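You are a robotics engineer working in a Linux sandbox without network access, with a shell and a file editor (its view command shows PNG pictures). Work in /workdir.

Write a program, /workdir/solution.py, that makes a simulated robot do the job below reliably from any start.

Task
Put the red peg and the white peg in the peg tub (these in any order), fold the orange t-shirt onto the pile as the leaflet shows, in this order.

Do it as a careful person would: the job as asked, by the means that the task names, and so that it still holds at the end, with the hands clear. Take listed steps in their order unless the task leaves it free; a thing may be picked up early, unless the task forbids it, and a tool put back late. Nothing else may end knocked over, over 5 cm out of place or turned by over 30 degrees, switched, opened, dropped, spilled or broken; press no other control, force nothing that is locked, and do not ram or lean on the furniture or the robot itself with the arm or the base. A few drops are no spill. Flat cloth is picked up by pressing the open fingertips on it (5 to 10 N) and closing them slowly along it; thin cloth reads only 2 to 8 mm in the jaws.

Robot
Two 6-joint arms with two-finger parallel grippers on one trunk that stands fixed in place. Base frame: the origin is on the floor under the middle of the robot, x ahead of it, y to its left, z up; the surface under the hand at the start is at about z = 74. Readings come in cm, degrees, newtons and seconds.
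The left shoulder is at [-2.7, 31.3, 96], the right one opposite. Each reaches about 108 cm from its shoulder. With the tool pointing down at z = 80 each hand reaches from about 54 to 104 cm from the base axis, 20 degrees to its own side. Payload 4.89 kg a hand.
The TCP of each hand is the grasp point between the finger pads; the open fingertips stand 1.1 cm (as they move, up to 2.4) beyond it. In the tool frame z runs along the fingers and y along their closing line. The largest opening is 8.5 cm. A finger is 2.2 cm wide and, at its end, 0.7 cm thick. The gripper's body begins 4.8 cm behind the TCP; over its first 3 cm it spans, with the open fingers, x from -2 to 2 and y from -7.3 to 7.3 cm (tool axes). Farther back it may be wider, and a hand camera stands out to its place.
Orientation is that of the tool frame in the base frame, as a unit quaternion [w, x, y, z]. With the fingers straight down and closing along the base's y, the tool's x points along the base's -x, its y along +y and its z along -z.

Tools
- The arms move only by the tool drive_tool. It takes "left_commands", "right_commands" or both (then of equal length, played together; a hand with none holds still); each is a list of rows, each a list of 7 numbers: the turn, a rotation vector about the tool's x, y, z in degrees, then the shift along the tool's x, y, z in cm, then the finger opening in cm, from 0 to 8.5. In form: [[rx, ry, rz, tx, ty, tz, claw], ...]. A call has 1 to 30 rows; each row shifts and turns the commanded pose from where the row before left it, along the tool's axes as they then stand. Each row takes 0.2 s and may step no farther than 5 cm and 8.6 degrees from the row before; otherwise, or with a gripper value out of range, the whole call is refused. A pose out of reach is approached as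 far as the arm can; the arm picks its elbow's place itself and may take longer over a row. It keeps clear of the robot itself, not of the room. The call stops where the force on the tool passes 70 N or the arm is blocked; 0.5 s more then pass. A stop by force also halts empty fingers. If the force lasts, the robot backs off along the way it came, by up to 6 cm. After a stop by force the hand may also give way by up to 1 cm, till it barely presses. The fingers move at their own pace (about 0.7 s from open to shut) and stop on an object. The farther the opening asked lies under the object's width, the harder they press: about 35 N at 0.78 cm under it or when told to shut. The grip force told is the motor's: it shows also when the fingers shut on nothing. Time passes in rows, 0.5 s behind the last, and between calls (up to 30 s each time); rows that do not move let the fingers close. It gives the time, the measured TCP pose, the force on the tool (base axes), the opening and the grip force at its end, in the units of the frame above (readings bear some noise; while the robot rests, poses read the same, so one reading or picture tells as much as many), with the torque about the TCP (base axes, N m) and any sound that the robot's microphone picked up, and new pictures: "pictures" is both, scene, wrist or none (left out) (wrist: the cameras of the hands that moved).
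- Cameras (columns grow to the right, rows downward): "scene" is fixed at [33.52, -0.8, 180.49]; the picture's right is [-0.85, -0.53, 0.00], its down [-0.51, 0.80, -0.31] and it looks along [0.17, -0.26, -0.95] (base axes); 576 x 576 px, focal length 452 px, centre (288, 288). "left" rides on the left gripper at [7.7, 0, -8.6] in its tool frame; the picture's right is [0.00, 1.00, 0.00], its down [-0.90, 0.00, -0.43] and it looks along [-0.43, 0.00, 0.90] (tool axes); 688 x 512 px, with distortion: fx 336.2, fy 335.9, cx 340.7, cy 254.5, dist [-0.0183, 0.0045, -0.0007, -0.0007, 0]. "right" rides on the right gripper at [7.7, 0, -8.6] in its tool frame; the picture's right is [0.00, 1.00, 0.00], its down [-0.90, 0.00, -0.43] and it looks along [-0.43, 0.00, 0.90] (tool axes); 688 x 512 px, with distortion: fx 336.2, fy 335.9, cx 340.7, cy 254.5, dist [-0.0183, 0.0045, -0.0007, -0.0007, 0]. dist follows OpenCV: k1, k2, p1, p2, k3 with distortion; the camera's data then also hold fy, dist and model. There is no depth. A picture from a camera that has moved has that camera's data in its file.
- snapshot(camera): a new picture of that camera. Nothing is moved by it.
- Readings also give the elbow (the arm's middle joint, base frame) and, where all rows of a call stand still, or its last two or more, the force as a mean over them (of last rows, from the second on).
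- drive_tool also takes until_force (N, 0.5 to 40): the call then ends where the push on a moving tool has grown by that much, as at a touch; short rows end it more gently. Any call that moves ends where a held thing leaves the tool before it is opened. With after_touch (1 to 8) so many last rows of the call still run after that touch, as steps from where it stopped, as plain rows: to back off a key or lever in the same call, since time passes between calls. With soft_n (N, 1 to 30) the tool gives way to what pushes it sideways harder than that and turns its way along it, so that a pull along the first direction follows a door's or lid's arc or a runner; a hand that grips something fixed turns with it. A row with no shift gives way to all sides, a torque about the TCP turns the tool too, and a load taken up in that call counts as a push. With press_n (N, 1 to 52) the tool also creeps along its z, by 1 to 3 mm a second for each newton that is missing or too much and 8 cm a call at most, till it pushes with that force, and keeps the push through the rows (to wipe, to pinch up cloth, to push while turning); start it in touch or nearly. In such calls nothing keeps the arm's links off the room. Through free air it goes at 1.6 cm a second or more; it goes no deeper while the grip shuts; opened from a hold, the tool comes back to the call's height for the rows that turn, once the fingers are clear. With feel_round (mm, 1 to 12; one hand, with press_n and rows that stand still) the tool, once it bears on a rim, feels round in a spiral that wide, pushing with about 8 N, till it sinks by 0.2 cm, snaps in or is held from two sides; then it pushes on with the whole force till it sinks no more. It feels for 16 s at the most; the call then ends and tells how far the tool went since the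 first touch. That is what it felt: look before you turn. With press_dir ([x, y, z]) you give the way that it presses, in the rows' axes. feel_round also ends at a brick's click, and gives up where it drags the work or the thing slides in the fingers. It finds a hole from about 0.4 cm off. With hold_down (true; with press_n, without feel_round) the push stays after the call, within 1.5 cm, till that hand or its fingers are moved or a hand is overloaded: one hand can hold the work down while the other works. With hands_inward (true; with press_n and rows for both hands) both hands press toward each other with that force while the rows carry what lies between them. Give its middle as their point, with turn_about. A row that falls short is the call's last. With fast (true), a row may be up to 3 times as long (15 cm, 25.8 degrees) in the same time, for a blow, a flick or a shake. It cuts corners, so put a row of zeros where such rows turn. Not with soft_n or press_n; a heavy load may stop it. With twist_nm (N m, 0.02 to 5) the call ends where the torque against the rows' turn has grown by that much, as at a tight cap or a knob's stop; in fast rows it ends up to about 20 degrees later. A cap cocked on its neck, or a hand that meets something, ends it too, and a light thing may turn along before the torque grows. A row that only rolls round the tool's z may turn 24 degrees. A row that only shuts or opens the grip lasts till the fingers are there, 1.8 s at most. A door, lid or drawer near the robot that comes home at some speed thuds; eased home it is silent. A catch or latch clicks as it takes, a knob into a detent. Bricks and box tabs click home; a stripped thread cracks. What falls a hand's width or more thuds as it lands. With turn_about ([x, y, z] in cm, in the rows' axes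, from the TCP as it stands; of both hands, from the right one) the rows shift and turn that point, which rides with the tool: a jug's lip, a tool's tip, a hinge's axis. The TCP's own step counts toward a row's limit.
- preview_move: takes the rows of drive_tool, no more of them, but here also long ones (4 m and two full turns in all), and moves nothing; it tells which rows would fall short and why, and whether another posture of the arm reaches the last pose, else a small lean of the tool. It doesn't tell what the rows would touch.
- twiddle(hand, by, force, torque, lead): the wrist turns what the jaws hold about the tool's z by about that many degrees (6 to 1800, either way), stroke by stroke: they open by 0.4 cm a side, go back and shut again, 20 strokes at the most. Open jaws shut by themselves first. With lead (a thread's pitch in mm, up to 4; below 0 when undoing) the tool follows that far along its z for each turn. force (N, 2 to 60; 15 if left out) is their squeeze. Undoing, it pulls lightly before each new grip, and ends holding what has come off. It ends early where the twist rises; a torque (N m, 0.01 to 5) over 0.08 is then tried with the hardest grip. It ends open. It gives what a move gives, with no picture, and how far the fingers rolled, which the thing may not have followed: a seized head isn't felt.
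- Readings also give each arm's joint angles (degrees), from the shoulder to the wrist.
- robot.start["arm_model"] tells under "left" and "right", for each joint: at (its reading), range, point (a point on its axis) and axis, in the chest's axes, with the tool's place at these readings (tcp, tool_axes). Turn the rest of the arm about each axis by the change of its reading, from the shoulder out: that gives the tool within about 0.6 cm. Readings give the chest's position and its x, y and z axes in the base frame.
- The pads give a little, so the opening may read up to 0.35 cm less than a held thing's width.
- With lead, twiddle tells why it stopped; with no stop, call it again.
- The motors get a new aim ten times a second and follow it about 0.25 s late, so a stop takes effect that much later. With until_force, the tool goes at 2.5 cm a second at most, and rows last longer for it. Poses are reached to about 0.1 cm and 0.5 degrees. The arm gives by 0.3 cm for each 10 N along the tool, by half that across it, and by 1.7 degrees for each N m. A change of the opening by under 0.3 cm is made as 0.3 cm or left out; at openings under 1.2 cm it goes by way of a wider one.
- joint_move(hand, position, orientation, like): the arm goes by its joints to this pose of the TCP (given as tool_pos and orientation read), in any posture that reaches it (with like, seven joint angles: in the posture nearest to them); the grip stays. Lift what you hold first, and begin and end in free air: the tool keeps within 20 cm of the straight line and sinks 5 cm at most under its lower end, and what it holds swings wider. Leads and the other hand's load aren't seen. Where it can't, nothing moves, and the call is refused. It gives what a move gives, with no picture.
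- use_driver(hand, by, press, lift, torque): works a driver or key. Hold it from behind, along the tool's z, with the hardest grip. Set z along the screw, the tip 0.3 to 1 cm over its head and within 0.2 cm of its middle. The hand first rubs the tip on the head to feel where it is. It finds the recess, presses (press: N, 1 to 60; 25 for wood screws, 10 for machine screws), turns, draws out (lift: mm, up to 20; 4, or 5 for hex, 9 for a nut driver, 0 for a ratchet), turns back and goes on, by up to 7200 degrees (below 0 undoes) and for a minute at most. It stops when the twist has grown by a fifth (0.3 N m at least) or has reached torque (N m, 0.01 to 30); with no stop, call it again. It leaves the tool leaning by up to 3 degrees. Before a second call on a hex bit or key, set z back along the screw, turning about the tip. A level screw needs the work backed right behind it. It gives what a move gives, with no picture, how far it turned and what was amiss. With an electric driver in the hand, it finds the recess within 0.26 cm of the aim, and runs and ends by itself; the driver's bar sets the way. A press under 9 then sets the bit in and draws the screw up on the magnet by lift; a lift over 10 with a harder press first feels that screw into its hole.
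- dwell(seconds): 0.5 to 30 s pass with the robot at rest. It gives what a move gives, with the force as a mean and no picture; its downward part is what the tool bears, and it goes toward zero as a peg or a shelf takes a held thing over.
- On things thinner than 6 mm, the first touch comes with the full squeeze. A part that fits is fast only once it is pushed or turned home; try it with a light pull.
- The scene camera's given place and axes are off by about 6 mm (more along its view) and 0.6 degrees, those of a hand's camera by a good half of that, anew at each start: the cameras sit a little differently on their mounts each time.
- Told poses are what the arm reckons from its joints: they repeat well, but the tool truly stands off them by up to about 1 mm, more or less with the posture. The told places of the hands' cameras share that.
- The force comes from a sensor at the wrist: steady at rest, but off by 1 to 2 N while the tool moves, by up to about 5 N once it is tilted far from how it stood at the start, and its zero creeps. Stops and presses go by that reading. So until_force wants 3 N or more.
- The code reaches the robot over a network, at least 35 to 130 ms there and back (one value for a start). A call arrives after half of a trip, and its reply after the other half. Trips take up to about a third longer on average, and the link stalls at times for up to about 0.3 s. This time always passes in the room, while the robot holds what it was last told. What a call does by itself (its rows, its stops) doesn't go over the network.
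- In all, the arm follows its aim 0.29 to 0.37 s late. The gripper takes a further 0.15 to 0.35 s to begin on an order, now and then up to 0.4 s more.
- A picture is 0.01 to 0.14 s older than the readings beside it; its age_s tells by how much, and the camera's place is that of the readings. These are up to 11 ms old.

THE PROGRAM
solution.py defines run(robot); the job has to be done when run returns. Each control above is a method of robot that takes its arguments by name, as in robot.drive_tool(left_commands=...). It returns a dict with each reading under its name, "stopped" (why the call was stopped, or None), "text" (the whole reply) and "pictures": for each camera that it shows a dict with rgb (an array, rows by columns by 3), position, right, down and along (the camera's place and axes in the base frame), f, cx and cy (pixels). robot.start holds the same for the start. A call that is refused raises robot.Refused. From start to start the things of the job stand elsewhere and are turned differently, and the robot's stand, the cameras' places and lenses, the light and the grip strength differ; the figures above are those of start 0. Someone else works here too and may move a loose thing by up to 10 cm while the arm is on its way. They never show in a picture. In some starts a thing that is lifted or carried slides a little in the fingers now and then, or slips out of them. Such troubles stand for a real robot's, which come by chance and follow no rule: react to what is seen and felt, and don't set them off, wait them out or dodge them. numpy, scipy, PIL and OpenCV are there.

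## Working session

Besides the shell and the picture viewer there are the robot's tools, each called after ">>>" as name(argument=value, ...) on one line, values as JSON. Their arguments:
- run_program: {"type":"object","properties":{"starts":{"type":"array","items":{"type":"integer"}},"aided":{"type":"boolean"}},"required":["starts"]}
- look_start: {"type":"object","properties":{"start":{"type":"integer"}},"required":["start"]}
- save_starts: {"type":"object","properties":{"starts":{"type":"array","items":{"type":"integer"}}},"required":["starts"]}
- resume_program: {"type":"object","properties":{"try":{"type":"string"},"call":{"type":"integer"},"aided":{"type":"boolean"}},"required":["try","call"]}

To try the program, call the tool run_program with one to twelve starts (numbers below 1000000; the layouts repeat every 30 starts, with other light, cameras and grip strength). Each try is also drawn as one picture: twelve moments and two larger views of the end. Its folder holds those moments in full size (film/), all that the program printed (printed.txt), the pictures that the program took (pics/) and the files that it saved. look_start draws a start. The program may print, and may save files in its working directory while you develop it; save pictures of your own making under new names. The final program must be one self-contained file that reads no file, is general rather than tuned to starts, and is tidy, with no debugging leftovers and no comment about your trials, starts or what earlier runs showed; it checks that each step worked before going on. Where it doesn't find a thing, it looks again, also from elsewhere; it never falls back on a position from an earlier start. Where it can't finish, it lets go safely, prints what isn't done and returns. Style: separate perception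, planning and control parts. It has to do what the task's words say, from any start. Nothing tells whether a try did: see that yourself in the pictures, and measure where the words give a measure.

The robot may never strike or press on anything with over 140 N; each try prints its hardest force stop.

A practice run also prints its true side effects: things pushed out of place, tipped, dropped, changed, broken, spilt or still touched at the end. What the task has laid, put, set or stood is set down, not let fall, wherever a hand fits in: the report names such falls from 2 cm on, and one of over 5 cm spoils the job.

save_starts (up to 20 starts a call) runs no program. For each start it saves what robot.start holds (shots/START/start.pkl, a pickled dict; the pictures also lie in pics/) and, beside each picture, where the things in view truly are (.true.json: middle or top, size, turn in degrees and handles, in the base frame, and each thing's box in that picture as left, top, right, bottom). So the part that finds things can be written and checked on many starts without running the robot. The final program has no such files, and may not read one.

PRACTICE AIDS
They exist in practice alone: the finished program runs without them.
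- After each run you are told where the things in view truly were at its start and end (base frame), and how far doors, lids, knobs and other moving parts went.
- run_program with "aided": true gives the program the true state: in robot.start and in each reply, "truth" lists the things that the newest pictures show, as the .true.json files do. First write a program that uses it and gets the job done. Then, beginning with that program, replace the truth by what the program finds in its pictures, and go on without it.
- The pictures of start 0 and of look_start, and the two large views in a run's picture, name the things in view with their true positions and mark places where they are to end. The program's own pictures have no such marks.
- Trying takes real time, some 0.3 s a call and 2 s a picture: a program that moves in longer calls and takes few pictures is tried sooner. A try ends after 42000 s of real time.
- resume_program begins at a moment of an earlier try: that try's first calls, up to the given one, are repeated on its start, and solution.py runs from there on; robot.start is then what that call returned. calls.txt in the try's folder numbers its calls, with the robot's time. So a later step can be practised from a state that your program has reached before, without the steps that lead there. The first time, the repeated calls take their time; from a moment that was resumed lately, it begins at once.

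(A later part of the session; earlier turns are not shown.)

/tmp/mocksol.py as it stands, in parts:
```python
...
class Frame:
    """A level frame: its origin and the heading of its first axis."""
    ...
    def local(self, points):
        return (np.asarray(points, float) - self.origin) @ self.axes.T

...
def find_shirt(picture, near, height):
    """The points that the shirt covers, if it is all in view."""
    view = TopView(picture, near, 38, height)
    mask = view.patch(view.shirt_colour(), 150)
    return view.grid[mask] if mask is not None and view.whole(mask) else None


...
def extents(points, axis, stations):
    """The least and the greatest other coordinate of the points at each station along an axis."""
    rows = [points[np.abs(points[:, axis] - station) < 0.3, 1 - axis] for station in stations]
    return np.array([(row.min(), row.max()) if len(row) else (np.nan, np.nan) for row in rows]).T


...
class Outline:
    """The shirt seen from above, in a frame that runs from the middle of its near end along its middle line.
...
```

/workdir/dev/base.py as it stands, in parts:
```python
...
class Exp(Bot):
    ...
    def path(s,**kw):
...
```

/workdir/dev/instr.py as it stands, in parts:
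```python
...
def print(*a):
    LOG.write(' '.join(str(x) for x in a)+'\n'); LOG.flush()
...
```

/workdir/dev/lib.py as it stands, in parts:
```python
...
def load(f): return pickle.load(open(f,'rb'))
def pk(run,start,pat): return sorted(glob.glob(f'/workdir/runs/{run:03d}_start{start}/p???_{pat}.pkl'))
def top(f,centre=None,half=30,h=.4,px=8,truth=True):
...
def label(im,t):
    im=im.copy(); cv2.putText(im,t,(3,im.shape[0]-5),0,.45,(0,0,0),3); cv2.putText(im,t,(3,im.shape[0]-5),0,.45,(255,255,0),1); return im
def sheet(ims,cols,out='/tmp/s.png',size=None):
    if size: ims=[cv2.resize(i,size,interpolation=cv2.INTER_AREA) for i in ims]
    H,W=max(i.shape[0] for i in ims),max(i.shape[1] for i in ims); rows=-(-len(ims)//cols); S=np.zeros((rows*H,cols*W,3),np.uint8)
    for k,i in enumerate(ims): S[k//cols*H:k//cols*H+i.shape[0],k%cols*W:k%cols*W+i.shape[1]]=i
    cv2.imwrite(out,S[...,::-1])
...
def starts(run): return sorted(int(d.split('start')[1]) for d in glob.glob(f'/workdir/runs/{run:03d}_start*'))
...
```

```bash
cd /workdir; cat > /tmp/b8.py <<'EOF'
from lib import *
import re
for run in (16,17,18):
  for s in starts(run):
    log=open(f'/workdir/runs/{run:03d}_start{s}/log.txt').read()
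    ms=list(re.finditer(r'MEAS s3 (\[.*?\]) ([-\d.]+) len ([\d.]+) \n     left (\[.*?\]) \n     right (\[.*?\])',log))
    if not ms: continue
    N=re.search(r'NECK (\[.*?\]) ([-\d.]+)',log); o0=np.array(eval(N[1])); o1=np.array(eval(ms[0][1]))
    drawn=o0[1]-o1[1]
    r=np.array(eval(ms[0][5].replace('nan','np.nan'))); l2,r2=(np.array(eval(ms[-1][k].replace('nan','np.nan'))) for k in (4,5))
    T=eval(re.findall(r'truth s3 (\{.*\})',log[:ms[-1].start()])[-1]); F=Frame(np.array(eval(ms[-1][1])),float(ms[-1][2])); nk=F.local(np.array(T['neck'][:2]))[1]
    R=-r2[7:9].mean()+nk; Lf=l2[7:9].mean()-nk
    if (drawn>5)==(len(sys.argv)>1): print(run,s,'lay',s%30,f'drawn {drawn:4.1f} first right hem/mid/top',np.round([-r[:2].mean(),-r[3:6].mean(),-r[7:9].mean()],1),f'| end R {R:4.1f} L {Lf:4.1f} W {R+Lf:4.1f} off {(R-Lf)/2:4.1f} | hem W {l2[:2].mean()-r2[:2].mean():4.1f} mid W {l2[3:6].mean()-r2[3:6].mean():4.1f}',len(ms),re.findall(r'STRIP (\S+)',log))
EOF
dev/py /tmp/b8.py 1; echo; dev/py /tmp/b8.py; cat dev/py; diff <(sed -n '/^def overshoot/,/^def side_moves/p' old/src_016/35_moves.py) <(sed -n '/^def overshoot/,/^def side_moves/p' old/src_017/35_moves.py)
```

```text
16 243 lay 3 drawn 15.1 first right hem/mid/top [ 9.8 10.8 12.2] | end R 14.7 L  4.7 W 19.4 off  5.0 | hem W 20.8 mid W 18.9 2 ['19.5']
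16 249 lay 9 drawn 14.1 first right hem/mid/top [ 8.6  9.3 10.2] | end R 11.9 L  7.0 W 18.9 off  2.5 | hem W 20.5 mid W 18.5 2 ['17.7']
16 258 lay 18 drawn 14.3 first right hem/mid/top [9.2 9.2 9.2] | end R  9.6 L  7.7 W 17.3 off  1.0 | hem W 19.9 mid W 18.1 2 ['16.0']
16 263 lay 23 drawn 15.3 first right hem/mid/top [ 8.   8.7 10. ] | end R  9.8 L  9.8 W 19.6 off -0.0 | hem W 17.9 mid W 18.7 2 ['18.7', '9.0']
17 272 lay 2 drawn 15.6 first right hem/mid/top [7.4 6.8 7.1] | end R  7.9 L 10.1 W 18.0 off -1.1 | hem W 17.1 mid W 17.7 3 ['17.9', 'nan']
17 273 lay 3 drawn 14.6 first right hem/mid/top [8.  7.4 7.4] | end R  7.9 L  8.8 W 16.7 off -0.4 | hem W 17.1 mid W 16.6 2 ['17.0']
17 277 lay 7 drawn 15.4 first right hem/mid/top [7.2 6.1 5.4] | end R  6.7 L 10.7 W 17.4 off -2.0 | hem W 16.2 mid W 15.8 3 ['16.4', '15.5', 'nan']
17 279 lay 9 drawn 14.2 first right hem/mid/top [8.3 8.3 8.6] | end R  9.1 L  8.6 W 17.7 off  0.2 | hem W 17.4 mid W 16.9 3 ['18.6', 'nan']
17 281 lay 11 drawn 14.5 first right hem/mid/top [6.2 7.8 8.2] | end R  6.9 L 11.0 W 17.9 off -2.0 | hem W 15.9 mid W 17.6 3 ['17.3', '13.8']
18 288 lay 18 drawn 14.3 first right hem/mid/top [ 9.9 10.4 11.2] | end R 11.3 L  8.5 W 19.8 off  1.4 | hem W 19.0 mid W 18.8 2 ['19.4']
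18 293 lay 23 drawn 14.4 first right hem/mid/top [8.7 8.7 8.9] | end R  9.1 L  8.5 W 17.7 off  0.3 | hem W 17.1 mid W 17.4 2 ['17.0', '3.9']
18 295 lay 25 drawn 12.9 first right hem/mid/top [ 9.2 10.2 11.4] | end R 10.8 L  9.2 W 19.9 off  0.8 | hem W 18.0 mid W 19.3 3 ['21.4', 'nan']
18 299 lay 29 drawn 12.8 first right hem/mid/top [8.6 9.4 9.8] | end R 10.1 L  9.5 W 19.5 off  0.3 | hem W 16.4 mid W 18.5 2 ['18.4', '7.7']

16 245 lay 5 drawn  0.8 first right hem/mid/top [10.   9.7  9.6] | end R 10.9 L  7.8 W 18.7 off  1.5 | hem W 18.4 mid W 18.9 2 ['18.6', 'nan']
16 246 lay 6 drawn  1.0 first right hem/mid/top [9.2 8.7 8.6] | end R  8.6 L  8.6 W 17.2 off -0.0 | hem W 17.8 mid W 17.5 2 ['18.2', '16.8']
16 248 lay 8 drawn  0.8 first right hem/mid/top [9.1 8.7 7.8] | end R  8.6 L  8.5 W 17.1 off  0.0 | hem W 17.4 mid W 17.6 2 ['17.4', '15.8']
16 254 lay 14 drawn  1.1 first right hem/mid/top [8.6 8.6 8.8] | end R  8.7 L  9.5 W 18.2 off -0.4 | hem W 18.5 mid W 18.1 2 ['18.2', 'nan']
16 256 lay 16 drawn  1.3 first right hem/mid/top [8.4 8.5 8.6] | end R  8.5 L  8.8 W 17.3 off -0.1 | hem W 17.7 mid W 17.6 2 ['17.1', '14.9']
16 260 lay 20 drawn  1.1 first right hem/mid/top [9.6 8.9 8.4] | end R  9.0 L  8.7 W 17.7 off  0.1 | hem W 18.0 mid W 18.0 2 ['18.5', 'nan']
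16 262 lay 22 drawn  1.4 first right hem/mid/top [7.8 7.9 8.6] | end R  8.3 L  9.7 W 18.0 off -0.7 | hem W 17.9 mid W 17.9 2 ['19.1', 'nan']
16 267 lay 27 drawn  0.6 first right hem/mid/top [9.1 9.  9.2] | end R  9.3 L  9.0 W 18.3 off  0.2 | hem W 18.6 mid W 18.5 2 ['18.0', 'nan']
17 270 lay 0 drawn  1.1 first right hem/mid/top [7.8 8.1 8.2] | end R  7.9 L  8.6 W 16.5 off -0.3 | hem W 17.6 mid W 17.4 2 ['16.9', 'nan']
17 274 lay 4 drawn  1.4 first right hem/mid/top [8.2 9.2 9.8] | end R  9.3 L  8.3 W 17.7 off  0.5 | hem W 17.4 mid W 17.8 2 ['16.9', 'nan']
17 275 lay 5 drawn  1.5 first right hem/mid/top [ 9.2  9.5 10. ] | end R  9.6 L  9.3 W 18.9 off  0.1 | hem W 18.6 mid W 18.9 2 ['20.5', 'nan']
17 276 lay 6 drawn  0.9 first right hem/mid/top [9.4 8.8 8.8] | end R  9.6 L  8.7 W 18.3 off  0.4 | hem W 18.8 mid W 18.7 2 ['20.2', 'nan']
17 278 lay 8 drawn  1.0 first right hem/mid/top [8.9 8.7 9.2] | end R 11.7 L  7.2 W 18.9 off  2.3 | hem W 17.4 mid W 17.9 2 ['17.4', '15.3']
17 280 lay 10 drawn  1.3 first right hem/mid/top [9.4 9.6 9.1] | end R  9.3 L  9.9 W 19.2 off -0.3 | hem W 18.4 mid W 19.3 2 ['19.3', '16.7']
18 282 lay 12 drawn  2.1 first right hem/mid/top [ 8.   9.3 10.3] | end R  9.3 L  8.7 W 18.0 off  0.3 | hem W 16.3 mid W 18.4 2 ['19.2', 'nan']
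18 283 lay 13 drawn  0.2 first right hem/mid/top [8.4 9.3 9.8] | end R  9.2 L  7.6 W 16.8 off  0.8 | hem W 17.0 mid W 17.1 2 ['18.0', '13.2']
18 285 lay 15 drawn  1.4 first right hem/mid/top [8.4 7.8 8.4] | end R  8.4 L  8.3 W 16.7 off  0.0 | hem W 17.6 mid W 17.0 2 ['16.2', 'nan']
18 286 lay 16 drawn  1.0 first right hem/mid/top [9.7 9.2 9.2] | end R 10.0 L  7.9 W 17.9 off  1.1 | hem W 17.9 mid W 17.8 2 ['17.8', '17.4']
18 289 lay 19 drawn  1.2 first right hem/mid/top [8.  8.1 8.3] | end R  8.3 L  9.6 W 17.9 off -0.6 | hem W 17.5 mid W 18.0 2 ['18.4', '17.2']
18 290 lay 20 drawn  1.2 first right hem/mid/top [9.1 8.6 8.6] | end R  8.5 L  9.2 W 17.7 off -0.3 | hem W 18.3 mid W 18.0 2 ['18.2', 'nan']
18 291 lay 21 drawn  1.3 first right hem/mid/top [7.8 7.9 7.7] | end R  6.7 L 10.4 W 17.1 off -1.8 | hem W 17.2 mid W 16.9 2 ['17.6', 'nan']
#!/bin/sh
PYTHONPATH=/workdir/dev:$PYTHONPATH OMP_NUM_THREADS=1 exec python3 -W ignore "$@"
0a1,9
> def overshoot(part, side, alone, drawn):
>     """How far past its mirror image a held point is taken, across the crease and along it. A flap that has dragged
>     the shirt has stretched; a sleeve that goes alone heads for the collar, so that the side seam takes the hem along."""
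>     if alone:
>         return np.array([-0.2, 2.5 * side * (part == 'sleeve')])
>     return np.array([(1.0 if part == 'sleeve' and side < 0 else -0.4) + 1.3 * drawn, 0])
> 
> 
> def side_moves(shirt, side, half_width, body, things, pull, alone=True):
```

```bash
cd /workdir; cat > /tmp/b9.py <<'EOF'
from lib import *
import re
ims=[]
for run in (13,14,15,16,17,18):
  for s in starts(run):
    log=open(f'/workdir/runs/{run:03d}_start{s}/log.txt').read()
    for m in re.finditer(r"plan s2 2.5 cost .*?(\{.*\}) to",log):
        rest=log[m.end():]; nx=re.search(r'plan s[123] ',rest)
        seg=rest[:nx.start()] if nx else rest
        if 's2x0' not in seg: continue
        pm=re.search(r'picture (\d+) s2 (\w+)\n   truth s2 (\{.*\})',seg)
        if not pm: continue
        f=[x for x in pk(run,s,'s2_*') if int(os.path.basename(x)[1:4])==int(pm[1])][0]
        p=load(f); T=eval(pm[3]); pts=find_shirt(p,np.array(T['centre'][:2]),0.4)
        try: o=Outline(pts,0,22.5)
        except Exception: continue
        sh=extents(o.points,1,np.array([-0.3,-0.2,0.2,0.3])*o.width)[1]; sides=extents(o.points,0,np.arange(2,0.6*o.width)); dev=np.abs(np.abs(sides)-o.width/2).max()
        if o.width>28 and (o.length/o.width<1.32 or sh.min()/o.width<1.25 or dev>1.1 or o.length-sh.min()>3.2):
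            t=f'{run} {s} L/W {o.length/o.width:.3f} sh {sh.min()/o.width:.3f} drop {o.length-sh.min():.1f} dev {dev:.1f}'; print(t,round(o.width,1),np.round(o.length-sh,1))
            ims.append(label(top(f,centre=T['centre'][:2],half=28,px=6),t))
sheet(ims,6)
EOF
dev/py /tmp/b9.py
```

```text
14 181 L/W 0.527 sh 0.459 drop 2.5 dev nan 36.5 [2.3 2.5 0.4 0.4]
14 184 L/W 1.342 sh 1.249 drop 2.9 dev 0.3 31.8 [2.9 2.6 0.8 1.9]
14 186 L/W 1.369 sh 1.274 drop 2.9 dev 1.4 30.8 [2.9 1.1 1.2 2.6]
14 186 L/W 1.311 sh 1.210 drop 3.2 dev 0.6 31.4 [3.2 1.5 0.9 2.6]
14 186 L/W 1.318 sh 1.226 drop 2.9 dev 0.6 31.9 [2.9 1.3 0.7 2.2]
14 187 L/W 1.304 sh 1.243 drop 1.9 dev 0.6 31.0 [1.9 0.6 0.5 1.5]
14 209 L/W 1.280 sh 1.208 drop 2.3 dev 0.4 31.8 [2.3 1.  0.8 2.1]
15 212 L/W 1.358 sh 1.256 drop 3.2 dev 0.9 31.5 [3.2 1.8 0.4 2.2]
15 214 L/W 1.359 sh 1.258 drop 3.2 dev 0.2 31.8 [3.2 2.8 0.6 2.2]
15 220 L/W 1.319 sh 1.223 drop 3.0 dev 0.3 31.4 [3.  2.  1.2 2.2]
15 235 L/W 1.098 sh 1.052 drop 1.4 dev 4.9 29.6 [1.4 0.2 0.4 0.7]
15 236 L/W 1.356 sh 1.254 drop 3.2 dev 0.2 31.4 [3.2 1.6 1.2 1.9]
15 239 L/W 1.375 sh 1.267 drop 3.4 dev 0.4 31.6 [3.4 2.8 1.2 1.9]
16 245 L/W 1.316 sh 1.233 drop 2.6 dev 0.2 31.2 [2.3 1.  0.5 2.6]
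16 246 L/W 1.320 sh 1.171 drop 4.8 dev 0.3 32.4 [4.1 4.8 0.9 2. ]
16 249 L/W 1.319 sh 1.239 drop 2.5 dev 0.9 31.6 [2.5 1.1 1.  2. ]
16 256 L/W 1.311 sh 1.232 drop 2.5 dev 0.2 31.9 [2.5 1.1 1.1 2.5]
16 258 L/W 1.377 sh 1.273 drop 3.2 dev 0.2 31.1 [3.2 0.9 1.  2.5]
16 263 L/W 0.545 sh 0.479 drop 2.3 dev nan 34.4 [2.3 1.8 0.1 0. ]
16 263 L/W 1.404 sh 1.300 drop 3.1 dev 2.3 30.1 [3.1 2.3 2.3 2.8]
17 273 L/W 1.367 sh 1.266 drop 3.2 dev 0.1 32.0 [3.2 1.8 1.5 2.7]
17 277 L/W 1.344 sh 1.227 drop 3.7 dev 0.4 31.8 [3.7 2.4 1.6 2.4]
17 280 L/W 1.339 sh 1.225 drop 3.6 dev 0.3 31.4 [3.6 0.4 1.1 2.4]
18 282 L/W 1.350 sh 1.278 drop 2.3 dev 1.2 31.6 [2.3 0.4 0.7 2. ]
18 283 L/W 1.303 sh 1.224 drop 2.5 dev 1.1 31.5 [2.5 0.6 1.3 2.5]
18 283 L/W 1.296 sh 1.214 drop 2.6 dev 0.8 31.3 [2.2 1.  1.3 2.6]
18 283 L/W 1.290 sh 1.215 drop 2.3 dev 0.6 31.3 [2.3 0.8 1.1 2.2]
18 288 L/W 1.369 sh 1.260 drop 3.4 dev 0.4 31.4 [3.4 1.4 1.8 2.6]
18 295 L/W 1.333 sh 1.243 drop 2.8 dev 0.3 31.1 [2.8 1.  0.6 1.5]
18 297 L/W 1.291 sh 1.215 drop 2.5 dev 0.8 32.2 [2.5 1.3 0.6 2.2]
18 297 L/W 1.249 sh 1.181 drop 2.2 dev 1.3 32.2 [2.1 1.  0.6 2.2]
18 297 L/W 1.216 sh 1.145 drop 2.3 dev 0.8 32.2 [2.3 1.1 0.6 2. ]
18 297 L/W 1.210 sh 1.139 drop 2.3 dev 1.1 32.0 [2.3 1.  0.4 1.8]
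18 297 L/W 1.187 sh 1.117 drop 2.2 dev 1.1 32.2 [2.2 0.8 0.6 1.8]
18 297 L/W 1.143 sh 1.043 drop 3.3 dev 1.8 32.4 [3.3 1.6 0.6 2.2]
18 299 L/W 1.328 sh 1.248 drop 2.5 dev 0.9 31.8 [2.5 1.4 0.8 1.7]
```

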